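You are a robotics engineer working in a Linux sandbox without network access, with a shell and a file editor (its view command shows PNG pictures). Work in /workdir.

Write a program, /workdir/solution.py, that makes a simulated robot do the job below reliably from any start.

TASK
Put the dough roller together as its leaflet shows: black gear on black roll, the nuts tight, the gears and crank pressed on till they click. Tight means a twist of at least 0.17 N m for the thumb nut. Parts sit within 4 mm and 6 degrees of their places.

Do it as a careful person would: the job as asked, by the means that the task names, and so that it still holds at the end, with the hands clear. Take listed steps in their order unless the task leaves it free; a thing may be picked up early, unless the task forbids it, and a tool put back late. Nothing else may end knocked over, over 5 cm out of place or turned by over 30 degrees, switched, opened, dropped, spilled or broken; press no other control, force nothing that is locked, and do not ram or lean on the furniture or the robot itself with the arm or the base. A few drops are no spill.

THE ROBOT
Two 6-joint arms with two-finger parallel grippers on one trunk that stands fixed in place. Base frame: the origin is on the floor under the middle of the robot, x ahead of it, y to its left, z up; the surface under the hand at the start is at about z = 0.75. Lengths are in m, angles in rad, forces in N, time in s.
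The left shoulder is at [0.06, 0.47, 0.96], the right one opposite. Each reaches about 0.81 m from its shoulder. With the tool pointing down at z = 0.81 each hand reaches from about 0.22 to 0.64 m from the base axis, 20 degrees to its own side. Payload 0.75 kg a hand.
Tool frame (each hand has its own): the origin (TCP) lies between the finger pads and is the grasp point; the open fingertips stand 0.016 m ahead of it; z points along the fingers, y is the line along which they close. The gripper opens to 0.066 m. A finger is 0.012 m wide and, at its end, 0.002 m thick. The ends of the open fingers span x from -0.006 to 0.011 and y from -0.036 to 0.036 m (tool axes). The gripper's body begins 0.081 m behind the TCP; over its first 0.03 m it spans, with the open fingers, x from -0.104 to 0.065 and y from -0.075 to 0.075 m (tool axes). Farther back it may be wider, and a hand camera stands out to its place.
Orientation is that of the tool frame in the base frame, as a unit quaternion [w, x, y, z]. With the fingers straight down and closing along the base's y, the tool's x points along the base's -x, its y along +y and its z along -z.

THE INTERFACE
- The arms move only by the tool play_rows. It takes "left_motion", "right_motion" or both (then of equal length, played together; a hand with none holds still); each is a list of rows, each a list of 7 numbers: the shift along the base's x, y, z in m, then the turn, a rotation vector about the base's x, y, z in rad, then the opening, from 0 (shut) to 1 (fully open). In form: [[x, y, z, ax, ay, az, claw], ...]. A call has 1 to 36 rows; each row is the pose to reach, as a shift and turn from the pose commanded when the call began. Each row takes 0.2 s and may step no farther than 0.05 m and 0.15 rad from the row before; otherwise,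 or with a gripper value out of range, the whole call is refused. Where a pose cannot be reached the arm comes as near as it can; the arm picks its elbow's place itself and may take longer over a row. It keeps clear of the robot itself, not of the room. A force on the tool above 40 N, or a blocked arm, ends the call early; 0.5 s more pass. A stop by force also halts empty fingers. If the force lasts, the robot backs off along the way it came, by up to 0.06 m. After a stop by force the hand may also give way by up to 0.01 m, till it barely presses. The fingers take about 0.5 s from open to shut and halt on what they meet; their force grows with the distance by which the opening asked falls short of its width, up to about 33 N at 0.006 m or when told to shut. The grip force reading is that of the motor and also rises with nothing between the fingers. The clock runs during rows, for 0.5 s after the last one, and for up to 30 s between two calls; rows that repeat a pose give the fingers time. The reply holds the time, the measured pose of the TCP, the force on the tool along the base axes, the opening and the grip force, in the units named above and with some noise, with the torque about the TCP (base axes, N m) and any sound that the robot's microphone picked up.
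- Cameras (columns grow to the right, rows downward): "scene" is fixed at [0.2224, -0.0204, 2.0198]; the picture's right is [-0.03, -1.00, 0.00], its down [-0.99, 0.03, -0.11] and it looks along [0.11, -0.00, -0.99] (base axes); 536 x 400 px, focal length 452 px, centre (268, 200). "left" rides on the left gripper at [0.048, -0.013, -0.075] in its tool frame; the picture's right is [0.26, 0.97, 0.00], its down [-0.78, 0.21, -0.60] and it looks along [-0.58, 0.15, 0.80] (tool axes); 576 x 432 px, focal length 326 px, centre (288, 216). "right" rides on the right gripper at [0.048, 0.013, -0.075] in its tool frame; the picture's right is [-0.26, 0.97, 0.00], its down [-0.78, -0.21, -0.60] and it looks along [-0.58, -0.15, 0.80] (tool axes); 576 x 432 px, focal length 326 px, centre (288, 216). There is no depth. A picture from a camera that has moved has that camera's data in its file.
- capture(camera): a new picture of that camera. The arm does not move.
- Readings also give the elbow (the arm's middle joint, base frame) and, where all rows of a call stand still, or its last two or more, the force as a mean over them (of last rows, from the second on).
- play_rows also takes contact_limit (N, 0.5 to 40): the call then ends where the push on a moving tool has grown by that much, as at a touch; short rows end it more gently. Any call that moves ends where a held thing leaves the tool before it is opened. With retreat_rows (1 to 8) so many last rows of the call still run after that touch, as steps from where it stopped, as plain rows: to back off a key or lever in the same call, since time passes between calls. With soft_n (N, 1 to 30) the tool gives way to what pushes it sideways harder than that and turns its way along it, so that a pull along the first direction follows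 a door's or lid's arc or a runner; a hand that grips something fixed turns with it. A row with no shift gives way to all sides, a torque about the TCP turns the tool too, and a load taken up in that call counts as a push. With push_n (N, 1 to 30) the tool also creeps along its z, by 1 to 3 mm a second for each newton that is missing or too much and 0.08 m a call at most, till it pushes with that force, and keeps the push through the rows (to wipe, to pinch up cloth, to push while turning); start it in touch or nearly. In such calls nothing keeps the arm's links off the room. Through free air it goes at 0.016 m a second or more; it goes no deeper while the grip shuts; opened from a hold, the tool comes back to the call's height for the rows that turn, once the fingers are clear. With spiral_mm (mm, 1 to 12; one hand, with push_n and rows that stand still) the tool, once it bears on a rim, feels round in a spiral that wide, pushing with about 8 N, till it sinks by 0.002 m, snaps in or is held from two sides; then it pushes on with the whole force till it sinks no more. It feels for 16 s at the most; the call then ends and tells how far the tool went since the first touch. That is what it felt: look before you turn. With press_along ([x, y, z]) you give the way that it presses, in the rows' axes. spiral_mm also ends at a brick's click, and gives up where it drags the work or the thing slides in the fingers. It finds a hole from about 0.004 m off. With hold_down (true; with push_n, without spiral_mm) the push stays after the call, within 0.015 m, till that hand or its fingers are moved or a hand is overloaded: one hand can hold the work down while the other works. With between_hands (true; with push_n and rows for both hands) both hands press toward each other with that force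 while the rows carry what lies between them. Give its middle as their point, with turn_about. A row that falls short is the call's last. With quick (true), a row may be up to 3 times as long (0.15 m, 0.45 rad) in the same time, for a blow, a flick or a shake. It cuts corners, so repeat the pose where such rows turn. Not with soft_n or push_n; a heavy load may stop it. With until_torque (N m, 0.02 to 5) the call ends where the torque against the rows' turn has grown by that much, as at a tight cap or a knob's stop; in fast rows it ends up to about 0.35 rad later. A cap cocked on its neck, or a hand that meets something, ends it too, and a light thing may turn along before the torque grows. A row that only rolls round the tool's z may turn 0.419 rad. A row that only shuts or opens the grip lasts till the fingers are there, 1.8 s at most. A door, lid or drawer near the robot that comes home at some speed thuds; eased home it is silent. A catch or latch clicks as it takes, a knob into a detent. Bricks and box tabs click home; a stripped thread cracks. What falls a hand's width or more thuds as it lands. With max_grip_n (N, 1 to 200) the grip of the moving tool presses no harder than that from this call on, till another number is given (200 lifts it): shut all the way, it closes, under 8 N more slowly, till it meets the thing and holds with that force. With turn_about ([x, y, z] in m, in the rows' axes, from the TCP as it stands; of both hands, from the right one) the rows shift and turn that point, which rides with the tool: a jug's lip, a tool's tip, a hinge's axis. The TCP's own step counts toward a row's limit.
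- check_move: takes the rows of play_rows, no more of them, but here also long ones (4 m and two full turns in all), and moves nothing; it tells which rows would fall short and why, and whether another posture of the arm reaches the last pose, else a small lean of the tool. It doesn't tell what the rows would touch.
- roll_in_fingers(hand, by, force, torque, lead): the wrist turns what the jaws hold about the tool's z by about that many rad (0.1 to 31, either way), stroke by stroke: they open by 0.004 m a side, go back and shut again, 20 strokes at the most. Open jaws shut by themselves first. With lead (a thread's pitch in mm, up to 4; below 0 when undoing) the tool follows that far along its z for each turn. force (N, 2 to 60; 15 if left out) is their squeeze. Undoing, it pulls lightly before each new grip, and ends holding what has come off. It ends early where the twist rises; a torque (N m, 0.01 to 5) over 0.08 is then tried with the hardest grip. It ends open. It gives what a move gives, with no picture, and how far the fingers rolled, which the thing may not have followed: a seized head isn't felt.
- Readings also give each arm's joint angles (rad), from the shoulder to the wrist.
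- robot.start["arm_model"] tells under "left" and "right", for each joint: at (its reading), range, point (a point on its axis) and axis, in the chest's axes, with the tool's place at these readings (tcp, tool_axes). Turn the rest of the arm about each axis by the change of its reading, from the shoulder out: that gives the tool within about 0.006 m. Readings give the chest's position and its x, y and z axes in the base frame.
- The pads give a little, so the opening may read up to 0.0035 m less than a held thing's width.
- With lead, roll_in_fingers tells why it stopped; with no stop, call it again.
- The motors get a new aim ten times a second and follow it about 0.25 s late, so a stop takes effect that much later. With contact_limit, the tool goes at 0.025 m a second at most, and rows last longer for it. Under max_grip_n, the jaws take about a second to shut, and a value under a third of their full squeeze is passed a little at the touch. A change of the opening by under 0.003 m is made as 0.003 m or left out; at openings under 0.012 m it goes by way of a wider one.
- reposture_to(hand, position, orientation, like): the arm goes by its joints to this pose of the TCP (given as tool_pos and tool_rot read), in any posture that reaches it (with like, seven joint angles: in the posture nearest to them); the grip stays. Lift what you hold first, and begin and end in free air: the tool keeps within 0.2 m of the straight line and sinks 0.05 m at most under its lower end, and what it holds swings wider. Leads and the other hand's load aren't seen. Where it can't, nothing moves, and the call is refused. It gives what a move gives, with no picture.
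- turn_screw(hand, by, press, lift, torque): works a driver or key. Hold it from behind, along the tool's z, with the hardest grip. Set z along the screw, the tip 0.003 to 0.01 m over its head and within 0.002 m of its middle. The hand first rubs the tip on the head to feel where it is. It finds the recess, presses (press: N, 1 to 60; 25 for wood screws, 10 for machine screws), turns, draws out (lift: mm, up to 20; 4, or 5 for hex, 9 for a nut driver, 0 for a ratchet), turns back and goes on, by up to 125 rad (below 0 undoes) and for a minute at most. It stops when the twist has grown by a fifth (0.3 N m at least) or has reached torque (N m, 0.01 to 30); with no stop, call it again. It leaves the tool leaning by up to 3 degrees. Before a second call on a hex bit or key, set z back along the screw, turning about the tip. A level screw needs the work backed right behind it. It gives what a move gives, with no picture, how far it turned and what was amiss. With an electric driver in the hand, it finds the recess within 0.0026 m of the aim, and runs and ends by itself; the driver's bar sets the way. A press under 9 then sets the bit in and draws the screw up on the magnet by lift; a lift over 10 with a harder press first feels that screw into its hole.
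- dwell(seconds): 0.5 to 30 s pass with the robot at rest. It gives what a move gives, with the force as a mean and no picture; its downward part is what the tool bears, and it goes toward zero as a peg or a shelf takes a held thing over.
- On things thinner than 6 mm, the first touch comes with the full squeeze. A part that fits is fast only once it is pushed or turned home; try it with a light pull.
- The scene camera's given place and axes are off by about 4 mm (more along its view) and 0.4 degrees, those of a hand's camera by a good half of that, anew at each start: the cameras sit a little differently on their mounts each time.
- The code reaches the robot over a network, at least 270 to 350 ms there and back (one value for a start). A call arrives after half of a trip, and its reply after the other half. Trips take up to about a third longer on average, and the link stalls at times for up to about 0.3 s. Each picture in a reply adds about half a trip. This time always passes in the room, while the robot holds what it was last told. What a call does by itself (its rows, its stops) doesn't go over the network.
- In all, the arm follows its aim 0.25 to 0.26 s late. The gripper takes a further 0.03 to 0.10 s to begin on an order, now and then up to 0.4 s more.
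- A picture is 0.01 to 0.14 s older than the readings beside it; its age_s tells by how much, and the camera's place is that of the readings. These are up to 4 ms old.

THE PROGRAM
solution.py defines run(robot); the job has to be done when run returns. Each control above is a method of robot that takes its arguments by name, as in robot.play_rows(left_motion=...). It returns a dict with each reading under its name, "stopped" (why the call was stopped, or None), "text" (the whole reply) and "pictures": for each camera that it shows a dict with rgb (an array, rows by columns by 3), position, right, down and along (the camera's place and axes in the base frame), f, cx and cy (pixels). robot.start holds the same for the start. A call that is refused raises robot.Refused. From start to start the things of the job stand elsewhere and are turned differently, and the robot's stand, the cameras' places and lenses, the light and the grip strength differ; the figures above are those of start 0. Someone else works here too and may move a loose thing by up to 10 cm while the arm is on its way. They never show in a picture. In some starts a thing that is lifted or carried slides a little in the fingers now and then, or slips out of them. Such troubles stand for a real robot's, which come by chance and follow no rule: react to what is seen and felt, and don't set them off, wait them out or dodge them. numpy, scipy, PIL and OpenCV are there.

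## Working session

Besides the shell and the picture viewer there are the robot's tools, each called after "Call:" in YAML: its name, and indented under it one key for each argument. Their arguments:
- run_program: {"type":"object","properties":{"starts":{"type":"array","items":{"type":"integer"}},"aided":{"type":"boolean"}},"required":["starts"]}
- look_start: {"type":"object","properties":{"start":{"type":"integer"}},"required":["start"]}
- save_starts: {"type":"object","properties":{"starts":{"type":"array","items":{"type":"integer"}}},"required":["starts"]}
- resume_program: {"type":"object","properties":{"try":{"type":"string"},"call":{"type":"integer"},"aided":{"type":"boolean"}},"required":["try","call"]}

Start 0 reads:
clock: 0.0
left_tool_pos: [0.3256, 0.1401, 1.0531]
left_tool_rot: [-0.003, 0.001, 1.0, 0.004]
left_contact_force: [0.4, -0.4, -0.4]
left_torque: [0.0, -0.01, 0.0]
left_gripper_width: 0.066
left_grasp_force: 0.1
left_joint angles: [0.894, 0.23, 0.0, 1.293, 0.0, 1.632, 0.89]
left_elbow: [0.139, 0.3721, 1.2391]
right_tool_pos: [0.3132, -0.1653, 1.0518]
right_tool_rot: [-0.004, -0.001, 1.0, -0.005]
right_contact_force: [1.2, 0.6, -0.6]
right_torque: [0.03, -0.02, -0.01]
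right_gripper_width: 0.066
right_grasp_force: 0.0
right_joint angles: [0.878, 0.133, 0.0, 1.431, 0.0, 1.59, 0.874]
right_elbow: [0.1228, -0.3941, 1.249]
chest position: [0.0001, -0.0001, 0.9599]
chest axes: [[1.0, 0.0, 0.0], [0.0, 1.0, 0.0], [0.0, 0.0, 1.0]]
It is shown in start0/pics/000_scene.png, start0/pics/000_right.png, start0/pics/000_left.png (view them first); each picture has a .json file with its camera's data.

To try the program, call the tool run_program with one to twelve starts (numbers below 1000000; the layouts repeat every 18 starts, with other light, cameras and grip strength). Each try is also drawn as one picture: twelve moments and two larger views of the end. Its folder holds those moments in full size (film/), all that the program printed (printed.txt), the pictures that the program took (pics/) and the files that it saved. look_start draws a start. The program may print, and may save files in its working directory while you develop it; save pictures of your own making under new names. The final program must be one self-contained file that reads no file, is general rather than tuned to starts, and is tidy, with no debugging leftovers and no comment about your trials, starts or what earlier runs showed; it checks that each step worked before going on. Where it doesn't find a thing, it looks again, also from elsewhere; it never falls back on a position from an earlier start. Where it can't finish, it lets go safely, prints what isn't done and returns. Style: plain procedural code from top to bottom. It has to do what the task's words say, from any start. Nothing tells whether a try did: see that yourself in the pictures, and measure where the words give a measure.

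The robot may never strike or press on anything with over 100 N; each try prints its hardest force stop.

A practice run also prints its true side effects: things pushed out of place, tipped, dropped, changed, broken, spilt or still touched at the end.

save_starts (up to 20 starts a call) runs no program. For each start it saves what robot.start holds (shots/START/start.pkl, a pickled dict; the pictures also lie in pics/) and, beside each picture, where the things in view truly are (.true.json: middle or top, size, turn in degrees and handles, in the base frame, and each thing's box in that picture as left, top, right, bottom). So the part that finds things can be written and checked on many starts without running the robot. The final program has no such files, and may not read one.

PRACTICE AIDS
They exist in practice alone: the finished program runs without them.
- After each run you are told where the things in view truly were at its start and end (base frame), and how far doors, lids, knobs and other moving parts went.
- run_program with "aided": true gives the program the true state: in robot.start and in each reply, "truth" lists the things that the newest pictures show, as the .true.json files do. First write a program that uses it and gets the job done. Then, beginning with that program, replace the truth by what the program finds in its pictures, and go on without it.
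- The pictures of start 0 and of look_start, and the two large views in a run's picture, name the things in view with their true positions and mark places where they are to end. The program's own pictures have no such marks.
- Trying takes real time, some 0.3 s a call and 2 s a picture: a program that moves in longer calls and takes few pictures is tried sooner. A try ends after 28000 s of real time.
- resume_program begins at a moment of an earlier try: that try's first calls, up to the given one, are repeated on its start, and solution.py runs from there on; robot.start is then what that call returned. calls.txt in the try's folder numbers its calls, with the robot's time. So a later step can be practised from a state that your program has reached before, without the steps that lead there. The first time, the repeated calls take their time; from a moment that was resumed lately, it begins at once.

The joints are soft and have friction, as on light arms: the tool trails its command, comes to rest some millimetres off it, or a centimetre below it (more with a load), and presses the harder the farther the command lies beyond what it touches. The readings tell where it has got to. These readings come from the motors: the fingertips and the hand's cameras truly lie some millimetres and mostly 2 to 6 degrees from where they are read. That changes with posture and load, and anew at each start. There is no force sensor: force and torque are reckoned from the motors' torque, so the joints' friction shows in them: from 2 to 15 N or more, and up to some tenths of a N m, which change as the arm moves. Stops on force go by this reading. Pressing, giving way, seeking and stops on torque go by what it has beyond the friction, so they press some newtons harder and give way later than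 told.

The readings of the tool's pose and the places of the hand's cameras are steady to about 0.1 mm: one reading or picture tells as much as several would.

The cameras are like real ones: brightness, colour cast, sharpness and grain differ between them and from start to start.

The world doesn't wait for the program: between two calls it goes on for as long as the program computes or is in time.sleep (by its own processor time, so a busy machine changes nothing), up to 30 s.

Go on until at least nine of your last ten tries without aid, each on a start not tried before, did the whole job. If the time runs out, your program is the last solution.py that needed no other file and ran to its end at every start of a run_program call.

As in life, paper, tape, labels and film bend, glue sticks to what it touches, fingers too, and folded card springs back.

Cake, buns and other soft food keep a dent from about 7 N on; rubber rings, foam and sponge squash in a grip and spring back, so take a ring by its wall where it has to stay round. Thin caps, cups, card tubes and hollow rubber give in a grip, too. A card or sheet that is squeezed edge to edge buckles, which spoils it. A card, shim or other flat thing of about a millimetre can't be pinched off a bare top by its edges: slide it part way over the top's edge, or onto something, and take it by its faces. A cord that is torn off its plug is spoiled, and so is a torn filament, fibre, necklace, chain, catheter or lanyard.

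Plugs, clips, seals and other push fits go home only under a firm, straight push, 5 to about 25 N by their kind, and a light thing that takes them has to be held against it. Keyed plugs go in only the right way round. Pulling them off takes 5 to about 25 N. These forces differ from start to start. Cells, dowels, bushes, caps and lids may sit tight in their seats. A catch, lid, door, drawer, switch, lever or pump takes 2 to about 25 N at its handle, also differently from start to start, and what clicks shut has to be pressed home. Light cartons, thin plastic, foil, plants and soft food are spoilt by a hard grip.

```bash
cd /workdir; ls -laR . | head -50; for f in start0/pics/*.json; do echo $f; cat $f; echo; done; nproc; python3 -c "import cv2, scipy, numpy; print(cv2.__version__, scipy.__version__, numpy.__version__)"
```

```text
.:
total 16
drwxr-xr-x  4 agent agent 4096 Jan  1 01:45 .
drwxr-xr-x 22 root  root  4096 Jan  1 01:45 ..
drwxr-xr-x  2 agent agent 4096 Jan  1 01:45 pics
drwxr-xr-x  3 agent agent 4096 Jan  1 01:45 start0

./pics:
total 8
drwxr-xr-x 2 agent agent 4096 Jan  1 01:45 .
drwxr-xr-x 4 agent agent 4096 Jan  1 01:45 ..

./start0:
total 12
drwxr-xr-x 3 agent agent 4096 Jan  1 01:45 .
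drwxr-xr-x 4 agent agent 4096 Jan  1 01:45 ..
drwxr-xr-x 2 agent agent 4096 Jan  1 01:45 pics

./start0/pics:
total 1040
drwxr-xr-x 2 agent agent   4096 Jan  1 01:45 .
drwxr-xr-x 3 agent agent   4096 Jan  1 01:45 ..
-rw-r--r-- 1 agent agent    196 Jan  1  1970 000_left.json
-rw-r--r-- 1 agent agent 341883 Jan  1  1970 000_left.png
-rw-r--r-- 1 agent agent    201 Jan  1  1970 000_right.json
-rw-r--r-- 1 agent agent 390548 Jan  1  1970 000_right.png
-rw-r--r-- 1 agent agent    199 Jan  1  1970 000_scene.json
-rw-r--r-- 1 agent agent 303803 Jan  1  1970 000_scene.png
start0/pics/000_left.json
{"position": [0.2785, 0.1263, 1.1281], "right": [-0.2551, 0.9668, 0.0109], "down": [0.7797, 0.199, 0.5938], "along": [0.5719, 0.1599, -0.8045], "f": 326.3, "cx": 288.0, "cy": 216.0, "age_s": 0.05}
start0/pics/000_right.json
{"position": [0.2665, -0.1515, 1.1267], "right": [0.2537, 0.9672, -0.0105], "down": [0.7801, -0.1983, 0.5935], "along": [0.5719, -0.1587, -0.8048], "f": 326.3, "cx": 288.0, "cy": 216.0, "age_s": 0.053}
start0/pics/000_scene.json
{"position": [0.2224, -0.0204, 2.0198], "right": [-0.0297, -0.9996, 0.0], "down": [-0.9934, 0.0295, -0.1109], "along": [0.1109, -0.0033, -0.9938], "f": 452.3, "cx": 268.0, "cy": 200.0, "age_s": 0.03}
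2
4.12.0 1.16.1 2.3.5
```

View /workdir/start0/pics/000_scene.png

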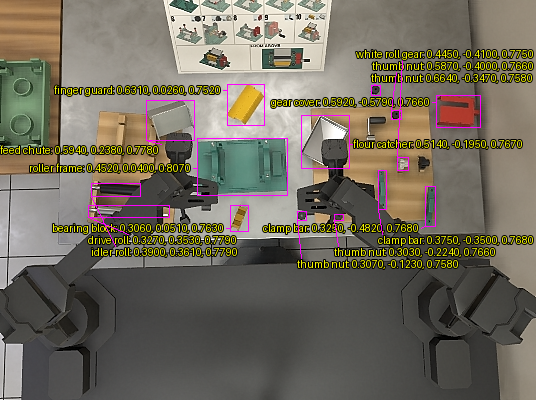

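View /workdir/start0/pics/000_right.png

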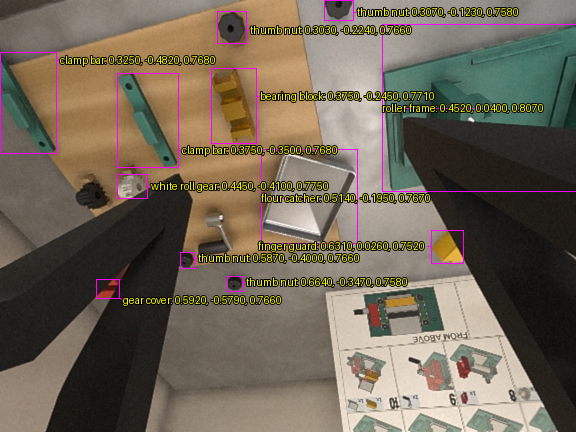

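View /workdir/start0/pics/000_left.png

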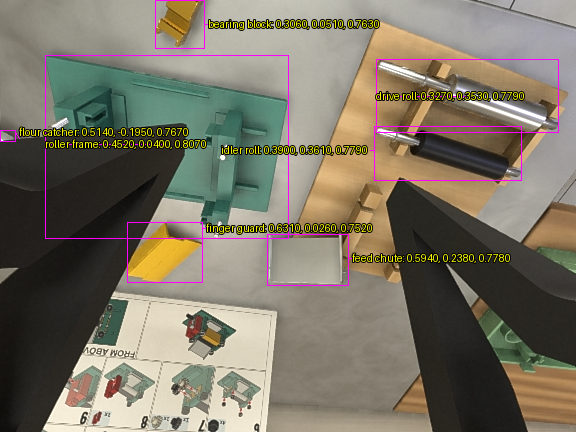

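Call:
save_starts:
  starts: [0,1,2,3,4,5,6,7,8,9,10,11,12,13,14,15,16,17]

```text
shots/0: start.pkl, pics/000_scene.true.json, pics/000_right.true.json, pics/000_left.true.json
shots/1: start.pkl, pics/000_scene.true.json, pics/000_right.true.json, pics/000_left.true.json
shots/2: start.pkl, pics/000_scene.true.json, pics/000_right.true.json, pics/000_left.true.json
shots/3: start.pkl, pics/000_scene.true.json, pics/000_right.true.json, pics/000_left.true.json
shots/4: start.pkl, pics/000_scene.true.json, pics/000_right.true.json, pics/000_left.true.json
shots/5: start.pkl, pics/000_scene.true.json, pics/000_right.true.json, pics/000_left.true.json
shots/6: start.pkl, pics/000_scene.true.json, pics/000_right.true.json, pics/000_left.true.json
shots/7: start.pkl, pics/000_scene.true.json, pics/000_right.true.json, pics/000_left.true.json
shots/8: start.pkl, pics/000_scene.true.json, pics/000_right.true.json, pics/000_left.true.json
shots/9: start.pkl, pics/000_scene.true.json, pics/000_right.true.json, pics/000_left.true.json
shots/10: start.pkl, pics/000_scene.true.json, pics/000_right.true.json, pics/000_left.true.json
shots/11: start.pkl, pics/000_scene.true.json, pics/000_right.true.json, pics/000_left.true.json
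shots/12: start.pkl, pics/000_scene.true.json, pics/000_right.true.json, pics/000_left.true.json
shots/13: start.pkl, pics/000_scene.true.json, pics/000_right.true.json, pics/000_left.true.json
shots/14: start.pkl, pics/000_scene.true.json, pics/000_right.true.json, pics/000_left.true.json
shots/15: start.pkl, pics/000_scene.true.json, pics/000_right.true.json, pics/000_left.true.json
shots/16: start.pkl, pics/000_scene.true.json, pics/000_right.true.json, pics/000_left.true.json
shots/17: start.pkl, pics/000_scene.true.json, pics/000_right.true.json, pics/000_left.true.json
```

Call:
look_start:
  start: 1

```text
clock: 0.0
left_tool_pos: [0.3456, 0.0785, 1.0135]
left_tool_rot: [-0.004, 0.001, 1.0, 0.006]
left_contact_force: [0.6, 0.3, 0.4]
left_torque: [0.02, 0.0, -0.02]
left_gripper_width: 0.066
left_grasp_force: 0.1
left_joint angles: [0.941, 0.466, 0.0, 1.066, 0.002, 1.627, 0.939]
left_elbow: [0.1709, 0.3181, 1.201]
right_tool_pos: [0.354, -0.2223, 1.0605]
right_tool_rot: [-0.004, -0.001, 1.0, -0.003]
right_contact_force: [0.1, 0.6, -0.1]
right_torque: [-0.03, 0.04, 0.0]
right_gripper_width: 0.066
right_grasp_force: 0.2
right_joint angles: [0.698, 0.093, 0.0, 1.456, 0.002, 1.606, 0.696]
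right_elbow: [0.126, -0.4138, 1.2531]
chest position: [0.0001, -0.0, 0.9602]
chest axes: [[1.0, 0.0, 0.0], [0.0, 1.0, 0.0], [0.0, 0.0, 1.0]]
pictures: runs/002_start1/pics/000_scene.png, runs/002_start1/pics/000_right.png, runs/002_start1/pics/000_left.png
```

```bash
cd /workdir; ls -R shots/0; python3 -m json.tool shots/0/pics/000_scene.true.json | head -150; python3 -c "
import pickle
d=pickle.load(open('shots/0/start.pkl','rb'))
for k,v in d.items():
    if k=='pictures':
        for c,p in v.items(): print(c,{a:(b.shape if hasattr(b,'shape') and a=='rgb' else b) for a,b in p.items()})
    else: print(k,v)
"
```

```text
shots/0:
pics
start.pkl

shots/0/pics:
000_left.json
000_left.png
000_left.true.json
000_right.json
000_right.png
000_right.true.json
000_scene.json
000_scene.png
000_scene.true.json
{
    "time_s": 0.0,
    "things": [
        {
            "name": "roller frame",
            "centre": [
                0.452,
                0.04,
                0.807
            ],
            "size": [
                0.25,
                0.15,
                0.114
            ],
            "yaw": -89.0,
            "tilt": 0,
            "foot_top_z": [
                0.75,
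                0.864
            ],
            "box": [
                197,
                138,
                287,
                195
            ]
        },
        {
            "name": "flour catcher",
            "centre": [
                0.514,
                -0.195,
                0.767
            ],
            "size": [
                0.094,
                0.124,
                0.018
            ],
            "yaw": 61.0,
            "tilt": 0,
            "foot_top_z": [
                0.758,
                0.776
            ],
            "box": [
                301,
                115,
                349,
                168
            ]
        },
        {
            "name": "finger guard",
            "centre": [
                0.631,
                0.026,
                0.752
            ],
            "size": [
                0.11,
                0.028,
                0.056
            ],
            "yaw": 146.0,
            "tilt": 64,
            "foot_top_z": [
                0.727,
                0.777
            ],
            "box": [
                227,
                84,
                264,
                125
            ]
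        },
        {
            "name": "feed chute",
            "centre": [
                0.594,
                0.238,
                0.778
            ],
            "size": [
                0.11,
                0.056,
                0.087
            ],
            "yaw": 112.0,
            "tilt": 70,
            "foot_top_z": [
                0.724,
                0.832
            ],
            "box": [
                146,
                100,
                194,
                140
            ]
        },
        {
            "name": "bearing block",
            "centre": [
                0.306,
                0.051,
                0.763
            ],
            "size": [
                0.023,
                0.07,
                0.026
            ],
            "yaw": 67.0,
            "tilt": 0,
            "foot_top_z": [
                0.75,
                0.776
            ],
            "box": [
                230,
                205,
                248,
                231
            ]
        },
        {
            "name": "clamp bar",
            "centre": [
                0.325,
                -0.482,
                0.768
            ],
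            "size": [
                0.016,
                0.11,
                0.02
            ],
            "yaw": 82.0,
            "tilt": 0,
            "foot_top_z": [
                0.758,
                0.778
            ],
            "box": [
                425,
                186,
                435,
stopped None
text clock: 0.0
left_tool_pos: [0.3256, 0.1401, 1.0531]
left_tool_rot: [-0.003, 0.001, 1.0, 0.004]
left_contact_force: [0.4, -0.4, -0.4]
left_torque: [0.0, -0.01, 0.0]
left_gripper_width: 0.066
left_grasp_force: 0.1
left_joint angles: [0.894, 0.23, 0.0, 1.293, 0.0, 1.632, 0.89]
left_elbow: [0.139, 0.3721, 1.2391]
right_tool_pos: [0.3132, -0.1653, 1.0518]
right_tool_rot: [-0.004, -0.001, 1.0, -0.005]
right_contact_force: [1.2, 0.6, -0.6]
right_torque: [0.03, -0.02, -0.01]
right_gripper_width: 0.066
right_grasp_force: 0.0
right_joint angles: [0.878, 0.133, 0.0, 1.431, 0.0, 1.59, 0.874]
right_elbow: [0.1228, -0.3941, 1.249]
chest position: [0.0001, -0.0001, 0.9599]
chest axes: [[1.0, 0.0, 0.0], [0.0, 1.0, 0.0], [0.0, 0.0, 1.0]]
clock 0.0
left_tool_pos [0.3256, 0.1401, 1.0531]
left_tool_rot [-0.003, 0.001, 1.0, 0.004]
left_contact_force [0.4, -0.4, -0.4]
left_torque [0.0, -0.01, 0.0]
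left_gripper_width 0.066
left_grasp_force 0.1
left_joint angles [0.894, 0.23, 0.0, 1.293, 0.0, 1.632, 0.89]
left_elbow [0.139, 0.3721, 1.2391]
right_tool_pos [0.3132, -0.1653, 1.0518]
right_tool_rot [-0.004, -0.001, 1.0, -0.005]
right_contact_force [1.2, 0.6, -0.6]
right_torque [0.03, -0.02, -0.01]
right_gripper_width 0.066
right_grasp_force 0.0
right_joint angles [0.878, 0.133, 0.0, 1.431, 0.0, 1.59, 0.874]
right_elbow [0.1228, -0.3941, 1.249]
chest position [0.0001, -0.0001, 0.9599]
chest axes [[1.0, 0.0, 0.0], [0.0, 1.0, 0.0], [0.0, 0.0, 1.0]]
scene {'position': array([ 0.2224, -0.0204,  2.0198]), 'right': array([-0.0297, -0.9996,  0.    ]), 'down': array([-0.9934,  0.0295, -0.1109]), 'along': array([ 0.1109, -0.0033, -0.9938]), 'f': 452.3, 'cx': 268.0, 'cy': 200.0, 'age_s': 0.03, 'rgb': (400, 536, 3)}
right {'position': array([ 0.2665, -0.1515,  1.1267]), 'right': array([ 0.2537,  0.9672, -0.0105]), 'down': array([ 0.7801, -0.1983,  0.5935]), 'along': array([ 0.5719, -0.1587, -0.8048]), 'f': 326.3, 'cx': 288.0, 'cy': 216.0, 'age_s': 0.053, 'rgb': (432, 576, 3)}
left {'position': array([0.2785, 0.1263, 1.1281]), 'right': array([-0.2551,  0.9668,  0.0109]), 'down': array([0.7797, 0.199 , 0.5938]), 'along': array([ 0.5719,  0.1599, -0.8045]), 'f': 326.3, 'cx': 288.0, 'cy': 216.0, 'age_s': 0.05, 'rgb': (432, 576, 3)}
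arm_model {'left': {'at': [0.89291, 0.23021, 0.0, 1.29242, 0.00035, 1.63153, 0.89082], 'range': [[-3.05433, 3.05433], [-1.81514, 1.22173], [0.0, 0.0], [0.03491, 3.10669], [-3.05433, 3.05433], [-1.8326, 2.19911], [-3.05433, 3.05433]], 'point': [[0.06, 0.47, -0.048], [0.06, 0.47, 0.0], [0.06, 0.47, 0.0], [0.1393, 0.3715, 0.2785], [0.2646, 0.2159, 0.2881], [0.3272, 0.1381, 0.293], [0.3263, 0.1391, 0.1882]], 'axis': [[0.0, 0.0, -1.0], [0.7789, 0.6271, 0.0], [0.0, 0.0, 0.0], [0.7789, 0.6271, 0.0], [-0.6264, 0.778, -0.0482], [0.7789, 0.6271, -0.0004], [0.0082, -0.0096, 0.9999]], 'slides': [False, False, False, False, False, False, False], 'tcp': [0.3256, 0.1401, 0.0932], 'tool_axes': [[-1.0, 0.0012, 0.0074], [0.0013, 1.0, 0.0096], [-0.0074, 0.0096, -0.9999]]}, 'right': {'at': [0.8772, 0.13265, 0.0, 1.43152, 0.0007, 1.58999, 0.87476], 'range': [[-3.05433, 3.05433], [-1.81514, 1.22173], [0.0, 0.0], [0.03491, 3.10669], [-3.05433, 3.05433], [-1.8326, 2.19911], [-3.05433, 3.05433]], 'point': [[0.06, -0.47, -0.0481], [0.06, -0.47, 0.0], [0.06, -0.47, 0.0], [0.1231, -0.3941, 0.2895], [0.251, -0.2403, 0.2908], [0.3149, -0.1634, 0.2915], [0.314, -0.1644, 0.1868]], 'axis': [[0.0, 0.0, 1.0], [-0.7689, 0.6394, 0.0], [0.0, 0.0, 0.0], [-0.7689, 0.6394, 0.0], [0.6393, 0.7689, 0.0067], [-0.7689, 0.6393, 0.0007], [-0.0086, -0.0091, -0.9999]], 'slides': [False, False, False, False, False, False, False], 'tcp': [0.3133, -0.1653, 0.0918], 'tool_axes': [[-1.0, -0.0016, 0.0078], [-0.0017, 1.0, -0.0091], [-0.0078, -0.0091, -0.9999]]}}
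```

View /workdir/runs/002_start1/pics/000_scene.png

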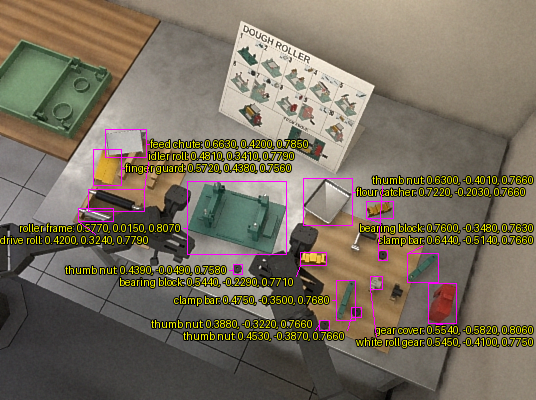

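```bash
cd /workdir; cat > list_truth.py <<'E'
import json,glob,sys,pickle
for s in range(18):
    T={}
    for c in ['scene','left','right']:
        d=json.load(open(f'shots/{s}/pics/000_{c}.true.json'))
        for t in d['things']:
            T[(t['name'],tuple(t['centre']))]=t
    st=pickle.load(open(f'shots/{s}/start.pkl','rb'))
    print('---',s,st['scene']['position'],st['scene']['along'],st['scene']['f'],st['left']['f'],st['right']['f'],st['left_tool_pos'],st['right_tool_pos'])
    for k in sorted(T):
        t=T[k]; print('  ',t['name'],t['centre'],t['size'],t['yaw'],t['tilt'],t['foot_top_z'],{a:b for a,b in t.items() if a not in('name','centre','size','yaw','tilt','foot_top_z','box')})
E
python3 list_truth.py | head -130
```

```text
Traceback (most recent call last):
  File "/workdir/list_truth.py", line 9, in <module>
    print('---',s,st['scene']['position'],st['scene']['along'],st['scene']['f'],st['left']['f'],st['right']['f'],st['left_tool_pos'],st['right_tool_pos'])
                  ~~^^^^^^^^^
KeyError: 'scene'
```

```bash
cd /workdir; python3 -c "
from PIL import Image
for k in range(3):
    W=Image.new('RGB',(536*3,400*2))
    for i in range(6):
        W.paste(Image.open(f'shots/{k*6+i}/pics/000_scene.png'),((i%3)*536,(i//3)*400))
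    W.save(f'pics/m{k}.png')
"
```

```text
(no output)
```

View /workdir/pics/m0.png

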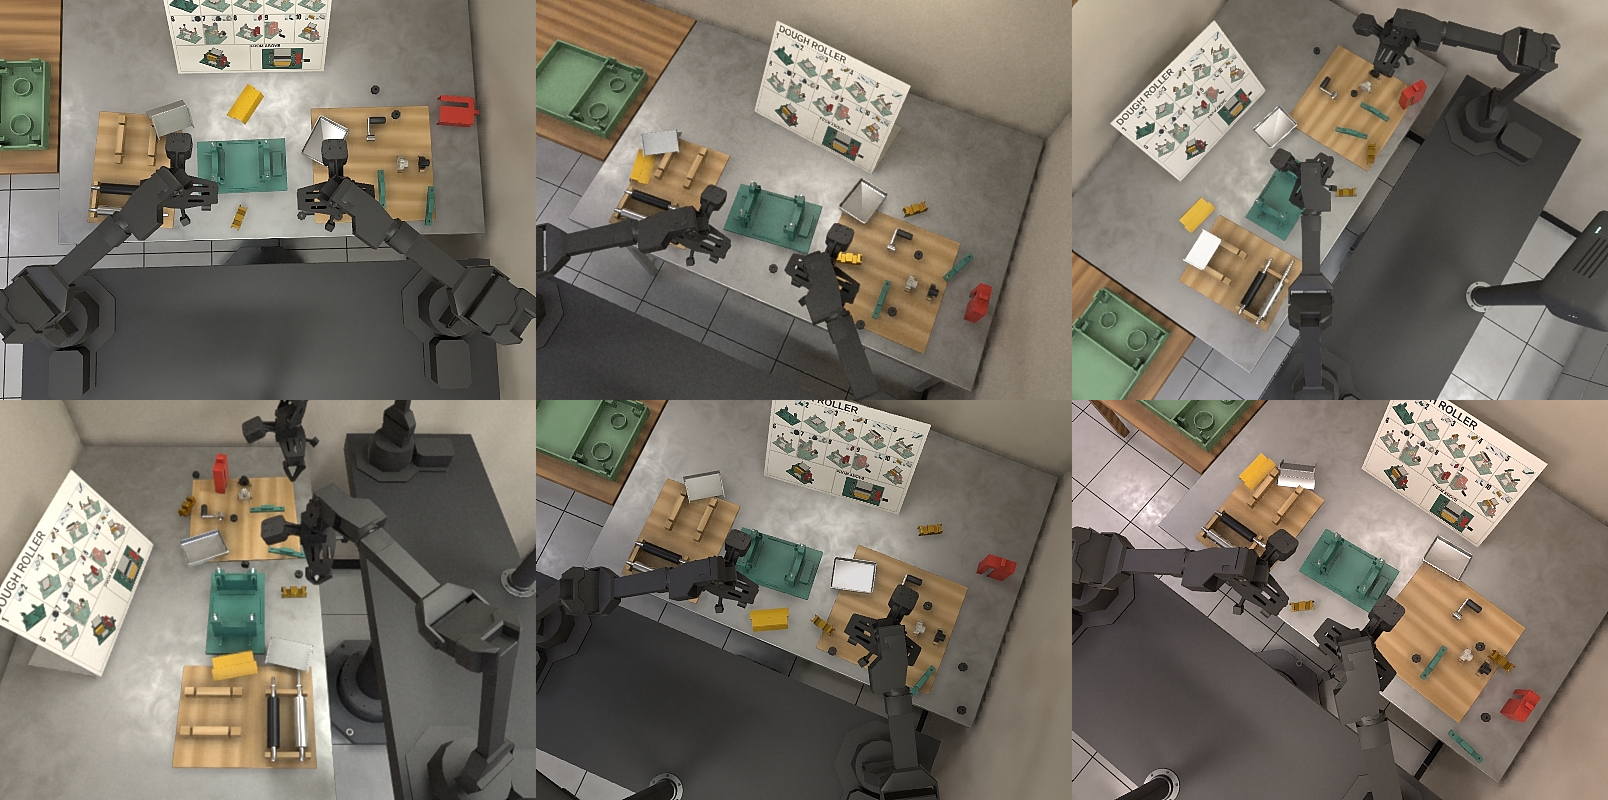

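```bash
cd /workdir; sed -i "s/st\['scene'\]/st['pictures']['scene']/g; s/st\['left'\]/st['pictures']['left']/g; s/st\['right'\]/st['pictures']['right']/g" list_truth.py; python3 list_truth.py > truth.txt; head -80 truth.txt; grep -- '^---' truth.txt
```

```text
--- 0 [ 0.2224 -0.0204  2.0198] [ 0.1109 -0.0033 -0.9938] 452.3 326.3 326.3 [0.3256, 0.1401, 1.0531] [0.3132, -0.1653, 1.0518]
   bearing block [0.306, 0.051, 0.763] [0.023, 0.07, 0.026] 67.0 0 [0.75, 0.776] {}
   bearing block [0.375, -0.245, 0.771] [0.023, 0.07, 0.026] -90.0 0 [0.758, 0.784] {}
   clamp bar [0.325, -0.482, 0.768] [0.016, 0.11, 0.02] 82.0 0 [0.758, 0.778] {}
   clamp bar [0.375, -0.35, 0.768] [0.016, 0.11, 0.02] -90.0 0 [0.758, 0.778] {}
   drive roll [0.327, 0.353, 0.779] [0.03, 0.03, 0.22] 175.0 90 [0.762, 0.796] {}
   feed chute [0.594, 0.238, 0.778] [0.11, 0.056, 0.087] 112.0 70 [0.724, 0.832] {}
   finger guard [0.631, 0.026, 0.752] [0.11, 0.028, 0.056] 146.0 64 [0.727, 0.777] {}
   flour catcher [0.514, -0.195, 0.767] [0.094, 0.124, 0.018] 61.0 0 [0.758, 0.776] {}
   gear cover [0.592, -0.579, 0.766] [0.032, 0.078, 0.113] -127.0 90 [0.75, 0.781] {}
   idler roll [0.39, 0.361, 0.779] [0.03, 0.03, 0.192] 175.0 90 [0.762, 0.796] {}
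   roller frame [0.452, 0.04, 0.807] [0.25, 0.15, 0.114] -89.0 0 [0.75, 0.864] {}
   thumb nut [0.303, -0.224, 0.766] [0.025, 0.025, 0.017] -46.0 0 [0.758, 0.775] {}
   thumb nut [0.307, -0.123, 0.758] [0.025, 0.025, 0.017] 148.0 0 [0.75, 0.767] {}
   thumb nut [0.587, -0.4, 0.766] [0.025, 0.025, 0.017] 174.0 0 [0.758, 0.775] {}
   thumb nut [0.664, -0.347, 0.758] [0.025, 0.025, 0.017] -6.0 0 [0.75, 0.767] {}
   white roll gear [0.445, -0.41, 0.775] [0.03, 0.03, 0.024] -180.0 90 [0.76, 0.79] {}
--- 1 [ 0.0534 -0.3047  2.2142] [ 0.379   0.1648 -0.9106] 549.5 326.3 326.3 [0.3456, 0.0785, 1.0135] [0.354, -0.2223, 1.0605]
   bearing block [0.544, -0.229, 0.771] [0.023, 0.07, 0.026] -164.0 0 [0.758, 0.784] {}
   bearing block [0.76, -0.348, 0.763] [0.023, 0.07, 0.026] 41.0 0 [0.75, 0.776] {}
   clamp bar [0.475, -0.35, 0.768] [0.016, 0.11, 0.02] -90.0 0 [0.758, 0.778] {}
   clamp bar [0.644, -0.514, 0.766] [0.016, 0.11, 0.02] -117.0 10 [0.75, 0.781] {}
   drive roll [0.42, 0.324, 0.779] [0.03, 0.03, 0.22] -177.0 90 [0.762, 0.796] {}
   feed chute [0.663, 0.42, 0.785] [0.11, 0.056, 0.087] 119.0 53 [0.733, 0.838] {}
   finger guard [0.572, 0.438, 0.756] [0.11, 0.028, 0.056] 15.0 73 [0.734, 0.778] {}
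   flour catcher [0.722, -0.203, 0.766] [0.094, 0.124, 0.018] 77.0 6 [0.75, 0.783] {}
   gear cover [0.554, -0.582, 0.806] [0.032, 0.078, 0.113] 93.0 0 [0.75, 0.863] {}
   idler roll [0.481, 0.341, 0.779] [0.03, 0.03, 0.192] -177.0 90 [0.762, 0.796] {}
   roller frame [0.577, 0.015, 0.807] [0.25, 0.15, 0.114] -84.0 0 [0.75, 0.864] {}
   thumb nut [0.388, -0.322, 0.766] [0.025, 0.025, 0.017] 41.0 0 [0.758, 0.775] {}
   thumb nut [0.439, -0.049, 0.758] [0.025, 0.025, 0.017] 56.0 0 [0.75, 0.767] {}
   thumb nut [0.453, -0.387, 0.766] [0.025, 0.025, 0.017] -83.0 0 [0.758, 0.775] {}
   thumb nut [0.63, -0.401, 0.766] [0.025, 0.025, 0.017] 94.0 0 [0.758, 0.775] {}
   white roll gear [0.545, -0.41, 0.775] [0.03, 0.03, 0.024] 180.0 90 [0.76, 0.79] {}
--- 2 [0.1267 0.2461 2.243 ] [ 0.1193 -0.185  -0.9755] 466.8 326.3 326.3 [0.3526, 0.0323, 1.0132] [0.3563, -0.3661, 1.085]
   bearing block [0.303, -0.22, 0.771] [0.023, 0.07, 0.026] -153.0 0 [0.758, 0.784] {}
   bearing block [0.304, -0.066, 0.763] [0.023, 0.07, 0.026] -55.0 0 [0.75, 0.776] {}
   clamp bar [0.373, -0.356, 0.768] [0.016, 0.11, 0.02] -90.0 0 [0.758, 0.778] {}
   clamp bar [0.399, -0.25, 0.768] [0.016, 0.11, 0.02] -73.0 0 [0.758, 0.778] {}
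   drive roll [0.315, 0.316, 0.779] [0.03, 0.03, 0.22] -176.0 90 [0.762, 0.796] {}
   feed chute [0.563, 0.331, 0.803] [0.11, 0.056, 0.087] -87.0 1 [0.759, 0.847] {}
   finger guard [0.671, 0.253, 0.752] [0.11, 0.028, 0.056] -99.0 64 [0.727, 0.777] {}
   flour catcher [0.623, -0.127, 0.764] [0.094, 0.124, 0.018] -14.0 5 [0.75, 0.778] {}
   gear cover [0.293, -0.457, 0.814] [0.032, 0.078, 0.113] 155.0 0 [0.758, 0.871] {}
   idler roll [0.376, 0.334, 0.779] [0.03, 0.03, 0.192] -176.0 90 [0.762, 0.796] {}
   roller frame [0.462, 0.05, 0.807] [0.25, 0.15, 0.114] -88.0 0 [0.75, 0.864] {}
   thumb nut [0.403, -0.546, 0.758] [0.025, 0.025, 0.017] -1.0 0 [0.75, 0.767] {}
   thumb nut [0.407, -0.133, 0.758] [0.025, 0.025, 0.017] -23.0 0 [0.75, 0.767] {}
   thumb nut [0.466, -0.372, 0.766] [0.025, 0.025, 0.017] 117.0 0 [0.758, 0.775] {}
   thumb nut [0.663, -0.441, 0.758] [0.025, 0.025, 0.017] -162.0 0 [0.75, 0.767] {}
   white roll gear [0.444, -0.415, 0.775] [0.03, 0.03, 0.024] -180.0 90 [0.76, 0.79] {}
--- 3 [0.4487 0.5968 1.7312] [-0.0014 -0.519  -0.8548] 417.2 326.3 326.3 [0.3447, 0.081, 1.0131] [0.3884, -0.2282, 1.0158]
   bearing block [0.369, -0.018, 0.763] [0.023, 0.07, 0.026] 92.0 0 [0.75, 0.776] {}
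   bearing block [0.693, -0.333, 0.769] [0.023, 0.07, 0.026] -24.0 14 [0.75, 0.787] {}
   clamp bar [0.385, -0.156, 0.768] [0.016, 0.11, 0.02] 78.0 0 [0.758, 0.778] {}
   clamp bar [0.442, -0.326, 0.768] [0.016, 0.11, 0.02] -87.0 0 [0.758, 0.778] {}
   drive roll [0.368, 0.317, 0.779] [0.03, 0.03, 0.22] 180.0 90 [0.762, 0.796] {}
   feed chute [0.386, 0.169, 0.781] [0.11, 0.056, 0.087] -13.0 43 [0.73, 0.832] {}
   finger guard [0.526, 0.197, 0.762] [0.11, 0.028, 0.056] -169.0 60 [0.736, 0.788] {}
   flour catcher [0.627, -0.169, 0.767] [0.094, 0.124, 0.018] -67.0 0 [0.758, 0.776] {}
   gear cover [0.589, -0.437, 0.814] [0.032, 0.078, 0.113] 172.0 0 [0.758, 0.871] {}
   idler roll [0.43, 0.33, 0.779] [0.03, 0.03, 0.192] 180.0 90 [0.762, 0.796] {}
   roller frame [0.525, 0.04, 0.807] [0.25, 0.15, 0.114] -90.0 0 [0.75, 0.864] {}
   thumb nut [0.353, -0.08, 0.758] [0.025, 0.025, 0.017] -33.0 0 [0.75, 0.767] {}
   thumb nut [0.505, -0.115, 0.762] [0.025, 0.025, 0.017] -11.0 90 [0.745, 0.778] {}
   thumb nut [0.545, -0.284, 0.766] [0.025, 0.025, 0.017] 141.0 0 [0.758, 0.775] {}
   thumb nut [0.679, -0.481, 0.762] [0.025, 0.025, 0.017] 4.0 90 [0.745, 0.778] {}
   white roll gear [0.515, -0.382, 0.775] [0.03, 0.03, 0.024] -177.0 90 [0.76, 0.79] {}
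--- 4 [ 0.1023 -0.2553  2.3018] [ 0.1815  0.0753 -0.9805] 549.5 326.3 326.3 [0.2899, 0.0162, 1.071] [0.2936, -0.3392, 1.1347]
   bearing block [0.35, -0.205, 0.77] [0.023, 0.07, 0.026] -16.0 12 [0.75, 0.79] {}
   bearing block [0.734, -0.387, 0.763] [0.023, 0.07, 0.026] 29.0 0 [0.75, 0.776] {}
   clamp bar [0.309, -0.516, 0.768] [0.016, 0.11, 0.02] -108.0 0 [0.758, 0.778] {}
   clamp bar [0.375, -0.4, 0.768] [0.016, 0.11, 0.02] -90.0 0 [0.758, 0.778] {}
   drive roll [0.303, 0.274, 0.779] [0.03, 0.03, 0.22] -180.0 90 [0.762, 0.796] {}
   feed chute [0.607, 0.282, 0.774] [0.11, 0.056, 0.087] 127.0 65 [0.724, 0.823] {}
   finger guard [0.31, -0.059, 0.752] [0.11, 0.028, 0.056] 117.0 64 [0.727, 0.777] {}
   flour catcher [0.518, -0.23, 0.767] [0.094, 0.124, 0.018] -166.0 0 [0.758, 0.776] {}
   gear cover [0.685, -0.594, 0.806] [0.032, 0.078, 0.113] -176.0 0 [0.75, 0.863] {}
   idler roll [0.365, 0.289, 0.779] [0.03, 0.03, 0.192] -180.0 90 [0.762, 0.796] {}
   roller frame [0.467, -0.006, 0.807] [0.25, 0.15, 0.114] -85.0 0 [0.75, 0.864] {}
--- 0 [ 0.2224 -0.0204  2.0198] [ 0.1109 -0.0033 -0.9938] 452.3 326.3 326.3 [0.3256, 0.1401, 1.0531] [0.3132, -0.1653, 1.0518]
--- 1 [ 0.0534 -0.3047  2.2142] [ 0.379   0.1648 -0.9106] 549.5 326.3 326.3 [0.3456, 0.0785, 1.0135] [0.354, -0.2223, 1.0605]
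--- 2 [0.1267 0.2461 2.243 ] [ 0.1193 -0.185  -0.9755] 466.8 326.3 326.3 [0.3526, 0.0323, 1.0132] [0.3563, -0.3661, 1.085]
--- 3 [0.4487 0.5968 1.7312] [-0.0014 -0.519  -0.8548] 417.2 326.3 326.3 [0.3447, 0.081, 1.0131] [0.3884, -0.2282, 1.0158]
--- 4 [ 0.1023 -0.2553  2.3018] [ 0.1815  0.0753 -0.9805] 549.5 326.3 326.3 [0.2899, 0.0162, 1.071] [0.2936, -0.3392, 1.1347]
--- 5 [ 0.2499 -0.1925  1.9419] [ 0.1522  0.1144 -0.9817] 421.8 326.3 326.3 [0.2875, 0.037, 1.0754] [0.3008, -0.1877, 1.1254]
--- 6 [ 0.298  -0.1159  2.0408] [ 0.1351 -0.0315 -0.9903] 398.7 326.3 326.3 [0.35, 0.0508, 1.0135] [0.3728, -0.2951, 1.0481]
--- 7 [ 0.1977 -0.1523  1.9621] [ 0.1627  0.1032 -0.9813] 425.6 326.3 326.3 [0.2849, 0.0556, 1.0601] [0.2973, -0.1937, 1.1246]
--- 8 [ 0.1231 -0.2061  2.2736] [ 0.193   0.1146 -0.9745] 549.5 326.3 326.3 [0.3456, 0.0785, 1.0337] [0.3034, -0.1831, 1.1207]
--- 9 [ 0.1816 -0.0046  2.2549] [ 0.2212 -0.116  -0.9683] 549.5 326.3 326.3 [0.3532, 0.0257, 1.0126] [0.3506, -0.3141, 1.1002]
--- 10 [-0.023   0.0475  2.2509] [ 0.3427 -0.121  -0.9316] 549.5 326.3 326.3 [0.2899, 0.0046, 1.0126] [0.3529, -0.4635, 1.0565]
--- 11 [ 0.1044 -0.0629  2.321 ] [ 0.1992 -0.009  -0.9799] 549.5 326.3 326.3 [0.3459, 0.0751, 1.0143] [0.3905, -0.275, 1.0712]
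--- 12 [ 0.3324 -0.0335  1.9451] [ 0.1622 -0.0173 -0.9866] 440.8 326.3 326.3 [0.346, 0.0747, 1.014] [0.3582, -0.2166, 1.06]
--- 13 [ 0.3161 -0.0852  1.9834] [ 0.167   0.0056 -0.9859] 452.5 326.3 326.3 [0.343, 0.0867, 1.0143] [0.3158, -0.275, 1.1176]
--- 14 [ 0.2044 -0.2011  1.9675] [ 0.1717  0.02   -0.9849] 411.1 326.3 326.3 [0.2892, -0.0263, 1.0127] [0.2975, -0.3555, 1.0862]
--- 15 [ 0.2311 -0.3043  1.9493] [ 0.1326  0.1293 -0.9827] 413.8 326.3 326.3 [0.2894, 0.0189, 1.0448] [0.3349, -0.2506, 1.1018]
--- 16 [0.2208 0.2047 1.9417] [ 0.1164 -0.2012 -0.9726] 410.0 326.3 326.3 [0.2859, 0.0496, 1.0405] [0.4364, -0.3088, 1.0454]
--- 17 [ 0.0932 -0.3992  2.2317] [ 0.2687  0.1557 -0.9505] 549.5 326.3 326.3 [0.2887, -0.0269, 1.0123] [0.2861, -0.3471, 1.1419]
```

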